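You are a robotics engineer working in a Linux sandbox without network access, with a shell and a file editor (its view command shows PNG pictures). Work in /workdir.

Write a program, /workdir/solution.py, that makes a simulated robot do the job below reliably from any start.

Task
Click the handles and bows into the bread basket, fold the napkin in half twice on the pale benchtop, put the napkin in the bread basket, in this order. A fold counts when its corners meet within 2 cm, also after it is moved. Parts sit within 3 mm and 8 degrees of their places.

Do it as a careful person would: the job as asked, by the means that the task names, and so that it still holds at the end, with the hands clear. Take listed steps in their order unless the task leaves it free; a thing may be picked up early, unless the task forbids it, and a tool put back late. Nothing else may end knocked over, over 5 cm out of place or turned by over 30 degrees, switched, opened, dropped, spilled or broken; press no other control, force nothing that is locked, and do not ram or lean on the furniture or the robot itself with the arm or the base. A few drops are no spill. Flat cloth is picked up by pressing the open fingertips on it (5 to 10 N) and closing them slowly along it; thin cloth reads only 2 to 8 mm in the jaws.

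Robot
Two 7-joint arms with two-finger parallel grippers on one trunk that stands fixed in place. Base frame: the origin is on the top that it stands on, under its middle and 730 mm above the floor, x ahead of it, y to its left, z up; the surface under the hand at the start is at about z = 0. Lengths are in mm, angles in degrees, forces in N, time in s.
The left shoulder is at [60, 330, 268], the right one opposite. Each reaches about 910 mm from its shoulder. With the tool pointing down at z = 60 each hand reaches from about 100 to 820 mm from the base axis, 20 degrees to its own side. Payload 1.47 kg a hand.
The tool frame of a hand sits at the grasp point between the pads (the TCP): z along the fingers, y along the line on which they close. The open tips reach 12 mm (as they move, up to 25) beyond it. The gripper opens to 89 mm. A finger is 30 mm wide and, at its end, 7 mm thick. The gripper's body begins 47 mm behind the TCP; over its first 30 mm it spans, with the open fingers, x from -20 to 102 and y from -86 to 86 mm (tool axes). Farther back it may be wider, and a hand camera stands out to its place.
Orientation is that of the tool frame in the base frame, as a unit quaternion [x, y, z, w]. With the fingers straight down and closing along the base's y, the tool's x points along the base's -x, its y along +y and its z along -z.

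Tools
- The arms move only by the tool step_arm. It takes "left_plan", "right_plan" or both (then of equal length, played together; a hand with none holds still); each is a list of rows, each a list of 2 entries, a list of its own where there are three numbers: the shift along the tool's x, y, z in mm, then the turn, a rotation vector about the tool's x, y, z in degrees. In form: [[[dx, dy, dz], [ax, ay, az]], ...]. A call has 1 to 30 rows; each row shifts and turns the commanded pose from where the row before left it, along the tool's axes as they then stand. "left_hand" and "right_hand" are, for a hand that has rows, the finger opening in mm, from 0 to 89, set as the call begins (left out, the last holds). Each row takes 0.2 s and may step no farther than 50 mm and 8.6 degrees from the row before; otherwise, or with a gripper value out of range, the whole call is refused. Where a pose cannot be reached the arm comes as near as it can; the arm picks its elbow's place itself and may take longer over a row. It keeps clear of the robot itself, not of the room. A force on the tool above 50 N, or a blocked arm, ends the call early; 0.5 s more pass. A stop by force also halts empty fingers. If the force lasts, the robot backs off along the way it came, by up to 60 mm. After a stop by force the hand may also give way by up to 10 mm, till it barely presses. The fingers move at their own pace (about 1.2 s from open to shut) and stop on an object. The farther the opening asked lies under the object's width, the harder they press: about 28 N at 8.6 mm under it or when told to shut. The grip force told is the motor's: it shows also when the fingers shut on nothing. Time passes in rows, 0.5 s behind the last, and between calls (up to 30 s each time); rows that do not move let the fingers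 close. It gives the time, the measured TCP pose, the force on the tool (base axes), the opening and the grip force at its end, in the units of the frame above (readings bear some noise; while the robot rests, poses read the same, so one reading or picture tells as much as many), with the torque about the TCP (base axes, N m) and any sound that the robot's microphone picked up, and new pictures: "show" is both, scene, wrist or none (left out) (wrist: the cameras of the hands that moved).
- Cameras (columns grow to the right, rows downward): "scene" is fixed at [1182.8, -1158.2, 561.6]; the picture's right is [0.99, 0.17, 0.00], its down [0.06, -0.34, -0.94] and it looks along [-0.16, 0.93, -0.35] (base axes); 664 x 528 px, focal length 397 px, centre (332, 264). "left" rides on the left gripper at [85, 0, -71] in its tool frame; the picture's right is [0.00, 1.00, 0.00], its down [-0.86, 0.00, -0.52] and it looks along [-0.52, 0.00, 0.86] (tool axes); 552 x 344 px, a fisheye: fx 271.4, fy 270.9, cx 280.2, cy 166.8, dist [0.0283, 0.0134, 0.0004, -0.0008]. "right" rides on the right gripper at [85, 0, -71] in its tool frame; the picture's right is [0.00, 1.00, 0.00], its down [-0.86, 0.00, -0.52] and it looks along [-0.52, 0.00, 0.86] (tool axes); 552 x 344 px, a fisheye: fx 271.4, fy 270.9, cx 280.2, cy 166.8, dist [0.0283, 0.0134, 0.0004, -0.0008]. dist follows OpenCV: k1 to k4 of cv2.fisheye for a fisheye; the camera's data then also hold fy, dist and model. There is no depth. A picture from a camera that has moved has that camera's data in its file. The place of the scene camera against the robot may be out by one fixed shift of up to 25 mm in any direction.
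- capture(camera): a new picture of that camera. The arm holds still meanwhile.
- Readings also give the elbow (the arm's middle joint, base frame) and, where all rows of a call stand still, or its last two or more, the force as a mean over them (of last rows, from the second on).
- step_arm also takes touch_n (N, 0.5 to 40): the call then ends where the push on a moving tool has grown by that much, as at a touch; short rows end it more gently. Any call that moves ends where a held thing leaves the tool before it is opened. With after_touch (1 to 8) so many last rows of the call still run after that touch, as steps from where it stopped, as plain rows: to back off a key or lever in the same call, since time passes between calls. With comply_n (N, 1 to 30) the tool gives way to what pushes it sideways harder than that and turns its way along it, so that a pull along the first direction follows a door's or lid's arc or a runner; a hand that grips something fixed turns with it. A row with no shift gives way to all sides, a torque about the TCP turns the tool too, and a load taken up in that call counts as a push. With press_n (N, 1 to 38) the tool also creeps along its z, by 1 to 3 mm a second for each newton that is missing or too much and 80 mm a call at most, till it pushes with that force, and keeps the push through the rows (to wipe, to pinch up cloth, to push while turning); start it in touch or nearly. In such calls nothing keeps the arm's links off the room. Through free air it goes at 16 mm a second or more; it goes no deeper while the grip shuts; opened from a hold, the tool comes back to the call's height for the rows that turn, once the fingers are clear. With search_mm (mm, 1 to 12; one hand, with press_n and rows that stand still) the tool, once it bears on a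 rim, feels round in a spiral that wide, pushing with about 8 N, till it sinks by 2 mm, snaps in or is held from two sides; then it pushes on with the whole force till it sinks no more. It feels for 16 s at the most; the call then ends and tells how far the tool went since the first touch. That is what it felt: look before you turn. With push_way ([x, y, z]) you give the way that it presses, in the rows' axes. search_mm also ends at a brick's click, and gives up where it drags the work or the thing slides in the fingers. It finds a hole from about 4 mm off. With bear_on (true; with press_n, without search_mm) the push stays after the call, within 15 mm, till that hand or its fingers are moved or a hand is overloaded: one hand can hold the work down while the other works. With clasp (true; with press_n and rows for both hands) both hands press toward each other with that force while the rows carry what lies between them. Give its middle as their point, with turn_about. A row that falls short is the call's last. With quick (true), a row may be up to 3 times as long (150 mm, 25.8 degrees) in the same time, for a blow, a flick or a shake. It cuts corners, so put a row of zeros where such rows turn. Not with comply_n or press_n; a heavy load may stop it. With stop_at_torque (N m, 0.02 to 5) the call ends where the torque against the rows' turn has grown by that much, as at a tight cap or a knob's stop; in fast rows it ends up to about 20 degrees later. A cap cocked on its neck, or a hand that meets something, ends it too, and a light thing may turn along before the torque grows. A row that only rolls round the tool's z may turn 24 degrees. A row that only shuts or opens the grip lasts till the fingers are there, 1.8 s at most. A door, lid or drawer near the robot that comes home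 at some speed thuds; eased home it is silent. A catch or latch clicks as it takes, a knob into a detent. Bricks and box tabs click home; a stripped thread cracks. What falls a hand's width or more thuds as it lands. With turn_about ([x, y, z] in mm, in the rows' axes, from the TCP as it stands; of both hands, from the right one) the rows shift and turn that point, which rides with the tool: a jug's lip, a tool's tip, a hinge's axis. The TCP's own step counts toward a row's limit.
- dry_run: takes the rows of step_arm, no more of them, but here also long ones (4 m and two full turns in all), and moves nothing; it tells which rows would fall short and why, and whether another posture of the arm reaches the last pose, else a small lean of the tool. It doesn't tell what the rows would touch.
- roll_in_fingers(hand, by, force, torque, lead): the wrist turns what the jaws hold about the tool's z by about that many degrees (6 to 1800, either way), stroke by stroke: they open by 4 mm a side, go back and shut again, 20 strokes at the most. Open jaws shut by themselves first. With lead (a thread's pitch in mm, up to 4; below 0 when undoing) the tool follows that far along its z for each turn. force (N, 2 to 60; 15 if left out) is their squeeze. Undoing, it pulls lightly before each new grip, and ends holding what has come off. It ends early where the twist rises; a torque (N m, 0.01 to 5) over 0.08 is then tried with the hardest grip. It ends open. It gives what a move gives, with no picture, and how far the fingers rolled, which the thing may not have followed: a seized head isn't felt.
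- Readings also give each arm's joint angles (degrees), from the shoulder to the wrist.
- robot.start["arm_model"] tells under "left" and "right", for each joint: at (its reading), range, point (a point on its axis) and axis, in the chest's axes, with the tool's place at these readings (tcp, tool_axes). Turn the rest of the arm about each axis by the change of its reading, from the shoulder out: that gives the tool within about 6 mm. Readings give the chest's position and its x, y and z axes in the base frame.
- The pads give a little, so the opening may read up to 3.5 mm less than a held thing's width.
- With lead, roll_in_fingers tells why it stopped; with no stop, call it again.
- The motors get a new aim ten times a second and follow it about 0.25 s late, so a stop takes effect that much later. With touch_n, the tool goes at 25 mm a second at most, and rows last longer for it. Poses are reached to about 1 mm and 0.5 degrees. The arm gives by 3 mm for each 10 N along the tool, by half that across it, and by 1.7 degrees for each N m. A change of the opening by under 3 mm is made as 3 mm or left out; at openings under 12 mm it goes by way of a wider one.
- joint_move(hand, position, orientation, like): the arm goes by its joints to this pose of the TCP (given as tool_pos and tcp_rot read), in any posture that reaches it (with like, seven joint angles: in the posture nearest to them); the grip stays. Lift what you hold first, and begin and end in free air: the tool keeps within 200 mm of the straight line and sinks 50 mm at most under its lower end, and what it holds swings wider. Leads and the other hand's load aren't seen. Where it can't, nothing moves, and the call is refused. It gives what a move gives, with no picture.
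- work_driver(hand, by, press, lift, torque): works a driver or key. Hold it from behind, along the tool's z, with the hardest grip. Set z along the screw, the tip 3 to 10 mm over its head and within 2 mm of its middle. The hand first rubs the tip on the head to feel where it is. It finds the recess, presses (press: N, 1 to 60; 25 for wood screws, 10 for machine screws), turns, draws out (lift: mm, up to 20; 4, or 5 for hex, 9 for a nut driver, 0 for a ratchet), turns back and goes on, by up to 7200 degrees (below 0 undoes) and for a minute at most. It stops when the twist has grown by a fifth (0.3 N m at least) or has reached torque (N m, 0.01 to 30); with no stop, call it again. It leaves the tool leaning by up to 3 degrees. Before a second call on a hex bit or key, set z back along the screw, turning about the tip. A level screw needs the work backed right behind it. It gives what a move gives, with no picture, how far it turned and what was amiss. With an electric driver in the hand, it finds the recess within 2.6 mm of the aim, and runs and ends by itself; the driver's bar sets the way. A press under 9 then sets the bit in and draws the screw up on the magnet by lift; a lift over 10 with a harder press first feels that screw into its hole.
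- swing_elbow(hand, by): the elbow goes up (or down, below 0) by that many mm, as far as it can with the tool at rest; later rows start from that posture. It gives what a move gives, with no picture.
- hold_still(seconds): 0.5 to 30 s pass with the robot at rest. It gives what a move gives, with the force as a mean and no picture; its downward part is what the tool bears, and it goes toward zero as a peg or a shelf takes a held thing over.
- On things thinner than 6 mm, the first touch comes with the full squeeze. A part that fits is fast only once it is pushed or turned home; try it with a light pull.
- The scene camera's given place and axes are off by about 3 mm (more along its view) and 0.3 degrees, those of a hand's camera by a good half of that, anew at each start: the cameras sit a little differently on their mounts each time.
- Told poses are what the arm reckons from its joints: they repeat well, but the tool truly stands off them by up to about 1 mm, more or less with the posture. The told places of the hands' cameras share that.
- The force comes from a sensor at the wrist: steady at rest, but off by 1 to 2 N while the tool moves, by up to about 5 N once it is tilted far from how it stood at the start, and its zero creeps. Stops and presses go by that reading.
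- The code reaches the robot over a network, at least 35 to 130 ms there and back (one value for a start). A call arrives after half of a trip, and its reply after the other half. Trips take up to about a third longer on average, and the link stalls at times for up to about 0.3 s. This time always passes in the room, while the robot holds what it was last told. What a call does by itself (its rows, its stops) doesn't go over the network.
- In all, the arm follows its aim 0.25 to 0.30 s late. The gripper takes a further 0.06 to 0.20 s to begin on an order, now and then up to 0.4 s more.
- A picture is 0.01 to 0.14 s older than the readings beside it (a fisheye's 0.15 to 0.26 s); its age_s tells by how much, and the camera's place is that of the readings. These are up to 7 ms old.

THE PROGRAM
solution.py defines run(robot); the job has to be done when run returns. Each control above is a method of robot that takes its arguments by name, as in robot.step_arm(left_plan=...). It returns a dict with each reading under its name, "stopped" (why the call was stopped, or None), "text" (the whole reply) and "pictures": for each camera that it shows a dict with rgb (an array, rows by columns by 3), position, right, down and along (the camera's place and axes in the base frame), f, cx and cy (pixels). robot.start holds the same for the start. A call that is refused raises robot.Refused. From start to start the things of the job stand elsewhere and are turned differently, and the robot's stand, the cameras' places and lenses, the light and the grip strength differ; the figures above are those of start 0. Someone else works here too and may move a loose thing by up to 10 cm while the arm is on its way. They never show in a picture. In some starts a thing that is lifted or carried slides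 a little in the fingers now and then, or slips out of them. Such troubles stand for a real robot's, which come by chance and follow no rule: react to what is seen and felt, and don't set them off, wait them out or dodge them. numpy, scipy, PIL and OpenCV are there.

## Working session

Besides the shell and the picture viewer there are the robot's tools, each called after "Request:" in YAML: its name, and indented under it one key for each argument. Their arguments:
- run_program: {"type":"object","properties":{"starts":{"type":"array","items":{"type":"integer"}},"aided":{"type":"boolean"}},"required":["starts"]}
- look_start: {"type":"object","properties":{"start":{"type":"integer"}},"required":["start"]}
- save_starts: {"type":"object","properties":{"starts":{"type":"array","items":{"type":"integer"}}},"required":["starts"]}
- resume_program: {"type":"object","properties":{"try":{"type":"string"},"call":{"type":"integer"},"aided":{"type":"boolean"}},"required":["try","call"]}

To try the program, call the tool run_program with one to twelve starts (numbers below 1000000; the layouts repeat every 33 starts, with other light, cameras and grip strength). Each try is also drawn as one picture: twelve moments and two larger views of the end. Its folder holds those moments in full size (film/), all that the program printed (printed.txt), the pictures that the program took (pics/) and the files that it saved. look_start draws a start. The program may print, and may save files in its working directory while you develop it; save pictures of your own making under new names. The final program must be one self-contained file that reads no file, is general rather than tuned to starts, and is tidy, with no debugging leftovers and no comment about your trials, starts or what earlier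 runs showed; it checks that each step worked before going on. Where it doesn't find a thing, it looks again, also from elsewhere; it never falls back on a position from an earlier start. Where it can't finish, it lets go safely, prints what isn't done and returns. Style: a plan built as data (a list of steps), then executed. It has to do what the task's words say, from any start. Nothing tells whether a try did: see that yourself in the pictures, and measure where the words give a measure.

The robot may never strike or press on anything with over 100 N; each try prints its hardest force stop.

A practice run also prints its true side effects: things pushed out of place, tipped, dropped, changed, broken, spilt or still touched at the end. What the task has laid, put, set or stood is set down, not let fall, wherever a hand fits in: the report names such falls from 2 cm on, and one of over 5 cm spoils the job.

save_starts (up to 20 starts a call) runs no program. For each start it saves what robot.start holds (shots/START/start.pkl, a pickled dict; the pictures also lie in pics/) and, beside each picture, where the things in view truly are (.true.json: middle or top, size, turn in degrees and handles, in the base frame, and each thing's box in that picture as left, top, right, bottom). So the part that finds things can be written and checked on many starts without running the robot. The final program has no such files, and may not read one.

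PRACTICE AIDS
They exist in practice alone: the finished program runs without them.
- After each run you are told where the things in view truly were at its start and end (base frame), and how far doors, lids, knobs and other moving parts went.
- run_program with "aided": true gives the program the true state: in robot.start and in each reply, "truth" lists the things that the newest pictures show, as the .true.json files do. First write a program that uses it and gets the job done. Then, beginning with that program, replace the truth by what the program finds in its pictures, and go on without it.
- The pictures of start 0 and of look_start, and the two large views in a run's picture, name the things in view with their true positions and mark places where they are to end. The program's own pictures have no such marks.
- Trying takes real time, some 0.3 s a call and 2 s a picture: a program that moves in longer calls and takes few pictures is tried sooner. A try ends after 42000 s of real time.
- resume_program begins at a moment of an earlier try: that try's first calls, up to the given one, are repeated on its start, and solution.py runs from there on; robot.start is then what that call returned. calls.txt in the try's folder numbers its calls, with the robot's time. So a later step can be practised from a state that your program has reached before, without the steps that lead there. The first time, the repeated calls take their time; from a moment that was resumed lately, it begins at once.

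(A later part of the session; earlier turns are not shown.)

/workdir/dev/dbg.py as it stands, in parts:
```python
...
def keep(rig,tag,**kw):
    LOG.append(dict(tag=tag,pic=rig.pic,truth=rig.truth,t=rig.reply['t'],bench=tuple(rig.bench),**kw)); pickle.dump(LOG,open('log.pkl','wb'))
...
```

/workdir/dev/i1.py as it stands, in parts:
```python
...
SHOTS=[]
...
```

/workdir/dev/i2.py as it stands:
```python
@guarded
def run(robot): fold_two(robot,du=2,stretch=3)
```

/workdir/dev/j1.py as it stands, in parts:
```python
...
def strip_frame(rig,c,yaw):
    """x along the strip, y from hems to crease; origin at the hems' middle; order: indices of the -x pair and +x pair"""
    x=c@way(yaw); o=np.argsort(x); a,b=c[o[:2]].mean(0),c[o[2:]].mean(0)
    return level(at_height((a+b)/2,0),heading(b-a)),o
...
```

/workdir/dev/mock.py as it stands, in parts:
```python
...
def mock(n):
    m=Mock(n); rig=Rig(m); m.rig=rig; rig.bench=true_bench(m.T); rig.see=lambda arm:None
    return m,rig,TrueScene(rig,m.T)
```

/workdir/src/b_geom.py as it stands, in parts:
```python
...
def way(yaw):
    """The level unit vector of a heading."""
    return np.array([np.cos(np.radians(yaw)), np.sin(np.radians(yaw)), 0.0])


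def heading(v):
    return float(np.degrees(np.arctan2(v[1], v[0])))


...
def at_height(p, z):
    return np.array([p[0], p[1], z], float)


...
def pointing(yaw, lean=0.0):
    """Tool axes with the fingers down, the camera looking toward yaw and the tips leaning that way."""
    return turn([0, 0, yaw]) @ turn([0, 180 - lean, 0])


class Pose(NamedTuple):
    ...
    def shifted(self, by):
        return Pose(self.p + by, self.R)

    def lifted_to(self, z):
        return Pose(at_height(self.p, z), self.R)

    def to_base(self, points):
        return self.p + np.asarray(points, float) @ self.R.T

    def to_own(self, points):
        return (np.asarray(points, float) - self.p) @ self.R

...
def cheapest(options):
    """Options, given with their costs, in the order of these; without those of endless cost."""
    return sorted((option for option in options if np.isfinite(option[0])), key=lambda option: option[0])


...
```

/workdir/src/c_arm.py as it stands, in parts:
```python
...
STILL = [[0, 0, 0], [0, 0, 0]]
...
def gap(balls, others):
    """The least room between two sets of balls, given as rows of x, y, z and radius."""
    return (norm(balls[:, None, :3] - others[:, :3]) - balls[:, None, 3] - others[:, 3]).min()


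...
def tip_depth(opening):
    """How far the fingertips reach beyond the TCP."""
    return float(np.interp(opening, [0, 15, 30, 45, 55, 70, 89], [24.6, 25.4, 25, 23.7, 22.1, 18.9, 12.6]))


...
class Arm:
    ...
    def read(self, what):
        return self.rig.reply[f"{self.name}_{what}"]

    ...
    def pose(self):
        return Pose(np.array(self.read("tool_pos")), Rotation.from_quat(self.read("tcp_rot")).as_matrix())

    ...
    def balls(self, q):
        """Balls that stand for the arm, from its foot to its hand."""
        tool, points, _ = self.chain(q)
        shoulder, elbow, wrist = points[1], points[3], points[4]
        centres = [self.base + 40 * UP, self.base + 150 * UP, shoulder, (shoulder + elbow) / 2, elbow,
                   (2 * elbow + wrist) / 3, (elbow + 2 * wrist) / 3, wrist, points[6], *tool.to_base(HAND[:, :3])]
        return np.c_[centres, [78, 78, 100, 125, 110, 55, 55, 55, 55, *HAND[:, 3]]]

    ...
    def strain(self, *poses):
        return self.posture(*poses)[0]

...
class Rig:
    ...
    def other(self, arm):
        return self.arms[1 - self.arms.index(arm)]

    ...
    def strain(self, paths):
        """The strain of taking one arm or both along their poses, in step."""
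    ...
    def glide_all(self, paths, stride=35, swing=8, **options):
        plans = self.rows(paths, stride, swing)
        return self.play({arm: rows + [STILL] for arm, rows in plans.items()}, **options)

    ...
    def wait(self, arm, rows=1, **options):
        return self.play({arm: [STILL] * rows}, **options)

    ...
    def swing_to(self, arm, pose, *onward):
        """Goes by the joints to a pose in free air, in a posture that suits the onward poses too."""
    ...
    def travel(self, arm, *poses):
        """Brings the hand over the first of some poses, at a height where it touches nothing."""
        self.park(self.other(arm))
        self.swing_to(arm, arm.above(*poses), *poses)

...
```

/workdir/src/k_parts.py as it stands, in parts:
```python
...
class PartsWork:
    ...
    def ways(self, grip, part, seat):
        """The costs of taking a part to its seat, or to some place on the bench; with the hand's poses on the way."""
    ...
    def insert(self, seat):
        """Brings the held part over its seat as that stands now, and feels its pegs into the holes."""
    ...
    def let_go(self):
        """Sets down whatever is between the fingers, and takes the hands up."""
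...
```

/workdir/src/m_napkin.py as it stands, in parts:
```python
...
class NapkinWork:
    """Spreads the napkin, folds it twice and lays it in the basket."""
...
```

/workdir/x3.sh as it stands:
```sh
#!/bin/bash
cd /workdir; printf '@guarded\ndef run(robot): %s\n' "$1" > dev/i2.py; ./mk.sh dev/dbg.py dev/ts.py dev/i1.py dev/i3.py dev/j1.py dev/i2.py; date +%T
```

Request:
resume_program:
  try: "057_start17"
  call: 115
  aided: true

```text
start 17: the program ran to its end; ended at 257 s after 30 calls; force stops 0; side effects: bb cloth is still touched; picture: runs/111_start17/film.png
truly, at the start (base frame, mm): rope handle middle [399.0, -200.0, 44.0], turned 99.0 degrees; rope handle middle [392.0, -151.0, 44.0], turned 99.0 degrees; twine bow middle [305.0, 10.0, 19.0], turned 176.0 degrees; twine bow middle [409.0, -37.0, 25.0], turned 99.0 degrees; twine bow middle [418.0, 35.0, 19.0], turned 180.0 degrees; napkin middle [253.0, 190.0, 14.0], its own corners [[396.0, 155.0, 1.0], [322.0, 159.0, 1.0], [102.0, 259.0, 1.0], [259.0, 126.0, 1.0]], 31% lying open; pale benchtop top [120.0, 230.0, 0.0], turned 90.0 degrees; bread basket top [305.0, 540.0, 5.0], turned 90.0 degrees; bread basket middle [305.0, 540.0, 23.0], turned 90.0 degrees; handle board middle [382.0, -92.0, 11.0], turned 99.0 degrees
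truly, at the end (base frame, mm): rope handle middle [399.0, -200.0, 44.0], turned 99.0 degrees; rope handle middle [392.0, -151.0, 44.0], turned 99.0 degrees; twine bow middle [305.0, 10.0, 19.0], turned 176.0 degrees; twine bow middle [409.0, -37.0, 25.0], turned 99.0 degrees; twine bow middle [418.0, 35.0, 19.0], turned 180.0 degrees; napkin middle [404.0, 278.0, 4.0], its own corners [[484.0, 202.0, 7.0], [475.0, 212.0, 2.0], [476.0, 213.0, 4.0], [480.0, 204.0, 5.0]], 25% lying open; pale benchtop top [120.0, 230.0, 0.0], turned 90.0 degrees; bread basket top [305.0, 540.0, 5.0], turned 90.0 degrees; bread basket middle [305.0, 540.0, 23.0], turned 90.0 degrees; handle board middle [382.0, -92.0, 11.0], turned 99.0 degrees
ok True
stage    [[-146,-4,5],[144,0,2],[143,1,1],[-142,1,3]] max 290 13.5 14.4
stage    [[-128,-10,4],[130,4,2],[130,5,1],[-124,-5,2]] max 258 3.9 2.4
lifted   [[-8,-7,37],[8,3,39],[4,3,40],[-5,-1,39]] max 19 3.9 2.4
taut     [[-9,-7,37],[7,4,39],[3,3,40],[-6,0,38]] max 20 3.9 2.4
[-3.6 -0.1 -0.5] [ 3.  -0.1  0.2]
laid     [[-33,-8,8],[-24,1,2],[-22,-1,4],[-31,-5,5]] max 14 3.9 2.7
   !! step_arm 257.2 stopped in row 1 (left hand): the arm was blocked (arm near the other arm); the commanded pose is now the measured one
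free     [[-35,-9,7],[-24,0,2],[-23,-1,4],[-32,-5,5]] max 14 33.9 33.6
```

```bash
cd /workdir; ./x3.sh "fold_two(robot,du=-2,full=False)"
```

```text
checked
08:57:56
```

Request:
resume_program:
  try: "057_start17"
  call: 115
  aided: true

```text
start 17: the program ran to its end; ended at 245 s after 21 calls; force stops 0; side effects: bb cloth is still touched; picture: runs/112_start17/film.png
truly, at the start (base frame, mm): rope handle middle [399.0, -200.0, 44.0], turned 99.0 degrees; rope handle middle [392.0, -151.0, 44.0], turned 99.0 degrees; twine bow middle [305.0, 10.0, 19.0], turned 176.0 degrees; twine bow middle [409.0, -37.0, 25.0], turned 99.0 degrees; twine bow middle [418.0, 35.0, 19.0], turned 180.0 degrees; napkin middle [253.0, 190.0, 14.0], its own corners [[396.0, 155.0, 1.0], [322.0, 159.0, 1.0], [102.0, 259.0, 1.0], [259.0, 126.0, 1.0]], 31% lying open; pale benchtop top [120.0, 230.0, 0.0], turned 90.0 degrees; bread basket top [305.0, 540.0, 5.0], turned 90.0 degrees; bread basket middle [305.0, 540.0, 23.0], turned 90.0 degrees; handle board middle [382.0, -92.0, 11.0], turned 99.0 degrees
truly, at the end (base frame, mm): rope handle middle [399.0, -200.0, 44.0], turned 99.0 degrees; rope handle middle [392.0, -151.0, 44.0], turned 99.0 degrees; twine bow middle [305.0, 10.0, 19.0], turned 176.0 degrees; twine bow middle [409.0, -37.0, 25.0], turned 99.0 degrees; twine bow middle [418.0, 35.0, 19.0], turned 180.0 degrees; napkin middle [397.0, 233.0, 113.0], its own corners [[469.0, 222.0, 40.0], [472.0, 236.0, 43.0], [462.0, 238.0, 29.0], [446.0, 226.0, 28.0]], 7% lying open; pale benchtop top [120.0, 230.0, 0.0], turned 90.0 degrees; bread basket top [305.0, 540.0, 5.0], turned 90.0 degrees; bread basket middle [305.0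, 540.0, 23.0], turned 90.0 degrees; handle board middle [382.0, -92.0, 11.0], turned 99.0 degrees
ok True
stage    [[-149,3,6],[144,2,2],[144,3,1],[-146,7,3]] max 293 13.2 13.5
stage    [[-133,7,7],[128,5,2],[128,6,1],[-131,12,3]] max 261 2.7 3.6
lifted   [[-14,5,40],[0,2,43],[3,12,29],[-9,28,28]] max 32 2.7 3.6
```

```bash
cd /workdir && ./x3.sh "fold_two(robot,stages=((50,0),),du=1,full=False)"
```

```text
checked
09:00:37
```

Request:
resume_program:
  try: "057_start17"
  call: 115
  aided: true

```text
start 17: the program ran to its end; ended at 236 s after 15 calls; force stops 0; side effects: bb cloth is still touched; picture: runs/113_start17/film.png
truly, at the start (base frame, mm): rope handle middle [399.0, -200.0, 44.0], turned 99.0 degrees; rope handle middle [392.0, -151.0, 44.0], turned 99.0 degrees; twine bow middle [305.0, 10.0, 19.0], turned 176.0 degrees; twine bow middle [409.0, -37.0, 25.0], turned 99.0 degrees; twine bow middle [418.0, 35.0, 19.0], turned 180.0 degrees; napkin middle [253.0, 190.0, 14.0], its own corners [[396.0, 155.0, 1.0], [322.0, 159.0, 1.0], [102.0, 259.0, 1.0], [259.0, 126.0, 1.0]], 31% lying open; pale benchtop top [120.0, 230.0, 0.0], turned 90.0 degrees; bread basket top [305.0, 540.0, 5.0], turned 90.0 degrees; bread basket middle [305.0, 540.0, 23.0], turned 90.0 degrees; handle board middle [382.0, -92.0, 11.0], turned 99.0 degrees
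truly, at the end (base frame, mm): rope handle middle [399.0, -200.0, 44.0], turned 99.0 degrees; rope handle middle [392.0, -151.0, 44.0], turned 99.0 degrees; twine bow middle [305.0, 10.0, 19.0], turned 176.0 degrees; twine bow middle [409.0, -37.0, 25.0], turned 99.0 degrees; twine bow middle [418.0, 35.0, 19.0], turned 180.0 degrees; napkin middle [404.0, 234.0, 107.0], its own corners [[478.0, 225.0, 38.0], [482.0, 238.0, 41.0], [459.0, 245.0, 16.0], [474.0, 229.0, 39.0]], 6% lying open; pale benchtop top [120.0, 230.0, 0.0], turned 90.0 degrees; bread basket top [305.0, 540.0, 5.0], turned 90.0 degrees; bread basket middle [305.0, 540.0, 23.0], turned 90.0 degrees; handle board middle [382.0, -92.0, 11.0], turned 99.0 degrees
ok True
stage    [[-130,-5,6],[134,-4,2],[135,-2,1],[-127,0,3]] max 265 5.1 2.7
lifted   [[-12,-4,38],[1,-8,41],[8,15,16],[-7,0,39]] max 35 5.1 2.7
```

```bash
cd /workdir; cat > dev/j2.py <<'EOF'
def nose_plan(N,f,width=153,inset=8):
    rig=N.rig; ways=[]
    for sense in (1,-1):
        g=heading(f.R[:,1])+(0 if sense>0 else 180)
        P={a:Pose(f.to_base([0,width/2+sense*a.side*(width/2-inset),24]),pointing(g+90+90*a.side)) for a in rig.arms}
        out={a:P[a].shifted(20*a.side*way(g)+100*a.side*f.R[:,0]).lifted_to(150) for a in P}
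        ways.append((rig.strain({a:[out[a],P[a].lifted_to(100),P[a],P[a].lifted_to(130)] for a in P}),P,out,rig.arms[sense>0]))
    return cheapest(ways)[0][1:]
def press_shut(rig,P,arms,w,to,F):
    rig.play({a:[STILL] for a in arms},opening=w)
    rig.glide_all({a:[P[a].lifted_to(tip_depth(w)+6)] for a in arms},stride=10)
    rig.play({a:[STILL]*5 for a in arms},press_n=F); rig.play({a:[STILL]*2 for a in arms},opening=to,press_n=F)
def up(rig,P,arms,z): rig.glide_all({a:[P[a].lifted_to(z)] for a in arms},stride=12)
def v_both(rig,P,A,B,w1=40,o1=14,w2=44,F=7):
    press_shut(rig,P,[A,B],w1,o1,F); up(rig,P,[A,B],36); press_shut(rig,P,[A,B],w2,0,F)
def v_lead(rig,P,A,B,w1=40,o1=14,w2=44,F=7,z=44):
    press_shut(rig,P,[A,B],w1,o1,F); rig.wait(B,1,opening=0,press_n=F); rig.glide_all({A:[P[A].lifted_to(36)],B:[P[B].lifted_to(z)]},stride=8); press_shut(rig,P,[A],w2,0,F)
def v_tent(rig,P,A,B,wb=40,z=60,w2=56,F=7):
    press_shut(rig,P,[B],wb,0,F); up(rig,P,[B],z); press_shut(rig,P,[A],w2,0,F)
def stretch(N,f,F=4):
    rig=N.rig; c=strip_truth(rig,rig.arms[0]); q=f.to_own(c); o=np.argsort(q[:,0]); ends={1:q[o[2:]].mean(0),-1:q[o[:2]].mean(0)}
    mid=(ends[1][0]+ends[-1][0])/2
    at=lambda a,x,y,z: Pose(f.to_base([x,y,z]),a.pose.R)
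    x0={a:a.side*max(a.side*(ends[a.side][0]-mid)-22,80)+mid for a in rig.arms}
    rig.glide_all({a:[at(a,x0[a],f.to_own(a.pose.p)[1],90),at(a,x0[a],ends[a.side][1]+77,70),at(a,x0[a],ends[a.side][1]+77,33)] for a in rig.arms},opening=0,stride=30)
    rig.play({a:[STILL]*5 for a in rig.arms},press_n=F)
    rig.glide_all({a:[at(a,a.side*(165-a.side*(ends[a.side][0]-x0[a])),77,a.pose.p[2])] for a in rig.arms},stride=12,press_n=F)
    rig.glide_all({a:[a.pose.lifted_to(90)] for a in rig.arms})
def trial_loop(N,specs,lift=115):
    rig=N.rig; L,R=rig.arms; globals().update(QUIET=True)
    c=strip_truth(rig,L); f0,o=strip_frame(rig,c,N.scene.yaw); P,out,A=nose_plan(N,f0); B=rig.other(A)
    rig.travel(A,out[A],P[A]); rig.swing_to(B,out[B],P[B]); R0={a:f0.R.T@P[a].R for a in P}; Y={a:f0.to_own(P[a].p)[1] for a in P}
    for fn,kw,du in specs:
        c=strip_truth(rig,A); f,o=strip_frame(rig,c,N.scene.yaw)
        bottom=[min(p,key=lambda i:c[i,2]) for p in (o[:2],o[2:])]
        if not hasattr(N,'order'): N.order=np.array([[i for i in o[:2] if i!=bottom[0]][0],bottom[0],[i for i in o[2:] if i!=bottom[1]][0],bottom[1]])
        o=N.order
        def rel(k):
            q=f.to_own(k); return str(np.r_[q[o[0],0]-q[o[1],0],q[o[1],1]-q[o[0],1],q[o[3],:2]-q[o[2],:2],q[o[2],0]-q[o[0],0],q[o[2],0]+q[o[0],0]].round().astype(int).tolist()).replace(' ','')
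        P={a:Pose(f.to_base([du,Y[a],24]),f.R@R0[a]) for a in P}
        rig.glide_all({a:[Pose(at_height(P[a].p+a.side*70*f.R[:,0],90),P[a].R),P[a].lifted_to(70),P[a].lifted_to(42)] for a in P},opening=40)
        fn(rig,P,A,B,**kw); up(rig,P,[A,B],40); reads=A.opening,B.opening; c1=strip_truth(rig,A)
        up(rig,P,[A,B],lift); c2=strip_truth(rig,A); keep(rig,'tent',o=A.opening,c=(c,c1,c2),order=o,fn=fn.__name__,kw=kw,du=du,reads=reads,P=tuple(P[A]),f=tuple(f),after=(A.opening,B.opening))
        print(f'T {"".join(map(str,o))} {fn.__name__[2:]} {list(kw.values())} du{du:.0f} {rel(c)} {reads} {rel(c1)} L{rel(c2)} t{rig.reply["t"]:.0f}'.replace(', ',','))
        up(rig,P,[A,B],50); N.let_go([A,B],rise=40); stretch(N,f0)
def trials2(robot,specs,bench=(520,230,90)):
    rig,scene=rescene(robot,bench=bench); trial_loop(NapkinWork(scene),specs)
EOF
sed -i 's#dev/j1.py dev/i2.py#dev/j1.py dev/j2.py dev/i2.py#' x3.sh
./x3.sh "trials2(robot,[(v_lead,{},-2),(v_tent,{},0),(v_both,{},0),(v_lead,{},1)])"; cat > /tmp/two.py <<'EOF'
import sys; sys.path.insert(0,'dev')
from mock import *
exec(open('dev/j1.py').read()); exec(open('dev/j2.py').read()); SHOTS=[]
import os; os.chdir('/tmp'); keep=lambda *a,**k:0
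for n in (2,4,14,17,18,20):
    m,rig,scene=mock(n); rig.pic={'rgb':np.zeros((4,4,3),np.uint8)}
    rescene=lambda r,bench:(rig,scene)
    strip_truth=lambda rig,a: rig.bench.to_base(np.array([[-153,39,5],[163,50,2],[163,51,1],[-148,44,3.]]))
    g=rig.play; G=[]
    def play(*a,**k):
        r=g(*a,**k); L,R=rig.arms; G.append(round(gap(L.balls(L.joints),R.balls(R.joints)))); return r
    rig.play=play
    try: trials2(m,[(v_lead,{},-2)])
    except Exception as e: print(repr(e))
    print(n,G)
EOF
python3 /tmp/two.py 2>&1 | uniq | tail -32
```

```text
checked
09:05:41
T 0312 lead [] du-2 [-5,5,0,1,316,-3] (2.0,2.0) [-5,5,0,1,316,-3] L[-5,5,0,1,316,-3] t23
2 [28, 28, 27, 27, 27, 27, 27, 27, 28, 28, 28, 27, 27, 27, 27, 27, 130, 130, 146, 147]
T 0312 lead [] du-2 [-5,5,0,1,316,-3] (2.0,2.0) [-5,5,0,1,316,-3] L[-5,5,0,1,316,-3] t23
4 [12, 12, 12, 12, 12, 12, 6, 6, 1, 1, 1, 12, 12, 12, 12, 12, 130, 130, 146, 147]
T 0312 lead [] du-2 [-5,5,0,1,316,-3] (2.0,2.0) [-5,5,0,1,316,-3] L[-5,5,0,1,316,-3] t23
14 [8, 8, 8, 8, 8, 8, 2, 2, -3, -3, -3, 8, 8, 8, 8, 8, 130, 130, 146, 147]
T 0312 lead [] du-2 [-5,5,0,1,316,-3] (2.0,2.0) [-5,5,0,1,316,-3] L[-5,5,0,1,316,-3] t23
17 [8, 8, 8, 8, 8, 8, 1, 1, -4, -4, -4, 8, 8, 8, 8, 8, 130, 130, 146, 147]
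T 0312 lead [] du-2 [-5,5,0,1,316,-3] (2.0,2.0) [-5,5,0,1,316,-3] L[-5,5,0,1,316,-3] t23
18 [11, 11, 10, 10, 10, 10, 4, 4, -1, -1, -1, 10, 10, 10, 10, 10, 130, 130, 146, 147]
T 0312 lead [] du-2 [-5,5,0,1,316,-3] (2.0,2.0) [-5,5,0,1,316,-3] L[-5,5,0,1,316,-3] t23
20 [18, 18, 17, 17, 17, 17, 11, 11, 7, 7, 7, 17, 17, 17, 17, 17, 130, 130, 146, 147]
```

```bash
cd /workdir && ls && cat x3.sh && cat dev/j2.py && wc -l src/*.py
```

```text
__pycache__
cam.py
dev
last.sh
lp.sh
mk.sh
mont.py
pics
pio.py
runs
sh.sh
shots
solution.py
src
start0
sum.sh
tab.py
v
x2.sh
x3.sh
#!/bin/bash
cd /workdir; printf '@guarded\ndef run(robot): %s\n' "$1" > dev/i2.py; ./mk.sh dev/dbg.py dev/ts.py dev/i1.py dev/i3.py dev/j1.py dev/j2.py dev/i2.py; date +%T
def nose_plan(N,f,width=153,inset=8):
    rig=N.rig; ways=[]
    for sense in (1,-1):
        g=heading(f.R[:,1])+(0 if sense>0 else 180)
        P={a:Pose(f.to_base([0,width/2+sense*a.side*(width/2-inset),24]),pointing(g+90+90*a.side)) for a in rig.arms}
        out={a:P[a].shifted(20*a.side*way(g)+100*a.side*f.R[:,0]).lifted_to(150) for a in P}
        ways.append((rig.strain({a:[out[a],P[a].lifted_to(100),P[a],P[a].lifted_to(130)] for a in P}),P,out,rig.arms[sense>0]))
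    return cheapest(ways)[0][1:]
def press_shut(rig,P,arms,w,to,F):
    rig.play({a:[STILL] for a in arms},opening=w)
    rig.glide_all({a:[P[a].lifted_to(tip_depth(w)+6)] for a in arms},stride=10)
    rig.play({a:[STILL]*5 for a in arms},press_n=F); rig.play({a:[STILL]*2 for a in arms},opening=to,press_n=F)
def up(rig,P,arms,z): rig.glide_all({a:[P[a].lifted_to(z)] for a in arms},stride=12)
def v_both(rig,P,A,B,w1=40,o1=14,w2=44,F=7):
    press_shut(rig,P,[A,B],w1,o1,F); up(rig,P,[A,B],36); press_shut(rig,P,[A,B],w2,0,F)
def v_lead(rig,P,A,B,w1=40,o1=14,w2=44,F=7,z=44):
    press_shut(rig,P,[A,B],w1,o1,F); rig.wait(B,1,opening=0,press_n=F); rig.glide_all({A:[P[A].lifted_to(36)],B:[P[B].lifted_to(z)]},stride=8); press_shut(rig,P,[A],w2,0,F)
def v_tent(rig,P,A,B,wb=40,z=60,w2=56,F=7):
    press_shut(rig,P,[B],wb,0,F); up(rig,P,[B],z); press_shut(rig,P,[A],w2,0,F)
def stretch(N,f,F=4):
    rig=N.rig; c=strip_truth(rig,rig.arms[0]); q=f.to_own(c); o=np.argsort(q[:,0]); ends={1:q[o[2:]].mean(0),-1:q[o[:2]].mean(0)}
    mid=(ends[1][0]+ends[-1][0])/2
    at=lambda a,x,y,z: Pose(f.to_base([x,y,z]),a.pose.R)
    x0={a:a.side*max(a.side*(ends[a.side][0]-mid)-22,80)+mid for a in rig.arms}
    rig.glide_all({a:[at(a,x0[a],f.to_own(a.pose.p)[1],90),at(a,x0[a],ends[a.side][1]+77,70),at(a,x0[a],ends[a.side][1]+77,33)] for a in rig.arms},opening=0,stride=30)
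    rig.play({a:[STILL]*5 for a in rig.arms},press_n=F)
    rig.glide_all({a:[at(a,a.side*(165-a.side*(ends[a.side][0]-x0[a])),77,a.pose.p[2])] for a in rig.arms},stride=12,press_n=F)
    rig.glide_all({a:[a.pose.lifted_to(90)] for a in rig.arms})
def trial_loop(N,specs,lift=115):
    rig=N.rig; L,R=rig.arms; globals().update(QUIET=True)
    c=strip_truth(rig,L); f0,o=strip_frame(rig,c,N.scene.yaw); P,out,A=nose_plan(N,f0); B=rig.other(A)
    rig.travel(A,out[A],P[A]); rig.swing_to(B,out[B],P[B]); R0={a:f0.R.T@P[a].R for a in P}; Y={a:f0.to_own(P[a].p)[1] for a in P}
    for fn,kw,du in specs:
        c=strip_truth(rig,A); f,o=strip_frame(rig,c,N.scene.yaw)
        bottom=[min(p,key=lambda i:c[i,2]) for p in (o[:2],o[2:])]
        if not hasattr(N,'order'): N.order=np.array([[i for i in o[:2] if i!=bottom[0]][0],bottom[0],[i for i in o[2:] if i!=bottom[1]][0],bottom[1]])
        o=N.order
        def rel(k):
            q=f.to_own(k); return str(np.r_[q[o[0],0]-q[o[1],0],q[o[1],1]-q[o[0],1],q[o[3],:2]-q[o[2],:2],q[o[2],0]-q[o[0],0],q[o[2],0]+q[o[0],0]].round().astype(int).tolist()).replace(' ','')
        P={a:Pose(f.to_base([du,Y[a],24]),f.R@R0[a]) for a in P}
        rig.glide_all({a:[Pose(at_height(P[a].p+a.side*70*f.R[:,0],90),P[a].R),P[a].lifted_to(70),P[a].lifted_to(42)] for a in P},opening=40)
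        fn(rig,P,A,B,**kw); up(rig,P,[A,B],40); reads=A.opening,B.opening; c1=strip_truth(rig,A)
        up(rig,P,[A,B],lift); c2=strip_truth(rig,A); keep(rig,'tent',o=A.opening,c=(c,c1,c2),order=o,fn=fn.__name__,kw=kw,du=du,reads=reads,P=tuple(P[A]),f=tuple(f),after=(A.opening,B.opening))
        print(f'T {"".join(map(str,o))} {fn.__name__[2:]} {list(kw.values())} du{du:.0f} {rel(c)} {reads} {rel(c1)} L{rel(c2)} t{rig.reply["t"]:.0f}'.replace(', ',','))
        up(rig,P,[A,B],50); N.let_go([A,B],rise=40); stretch(N,f0)
def trials2(robot,specs,bench=(520,230,90)):
    rig,scene=rescene(robot,bench=bench); trial_loop(NapkinWork(scene),specs)
    14 src/a_head.py
   113 src/b_geom.py
   393 src/c_arm.py
   102 src/d_view.py
   129 src/e_napsee.py
    86 src/f_things.py
   137 src/g_bow.py
   218 src/h_scene.py
   418 src/k_parts.py
   368 src/m_napkin.py
    48 src/x_steps.py
  2026 total
```

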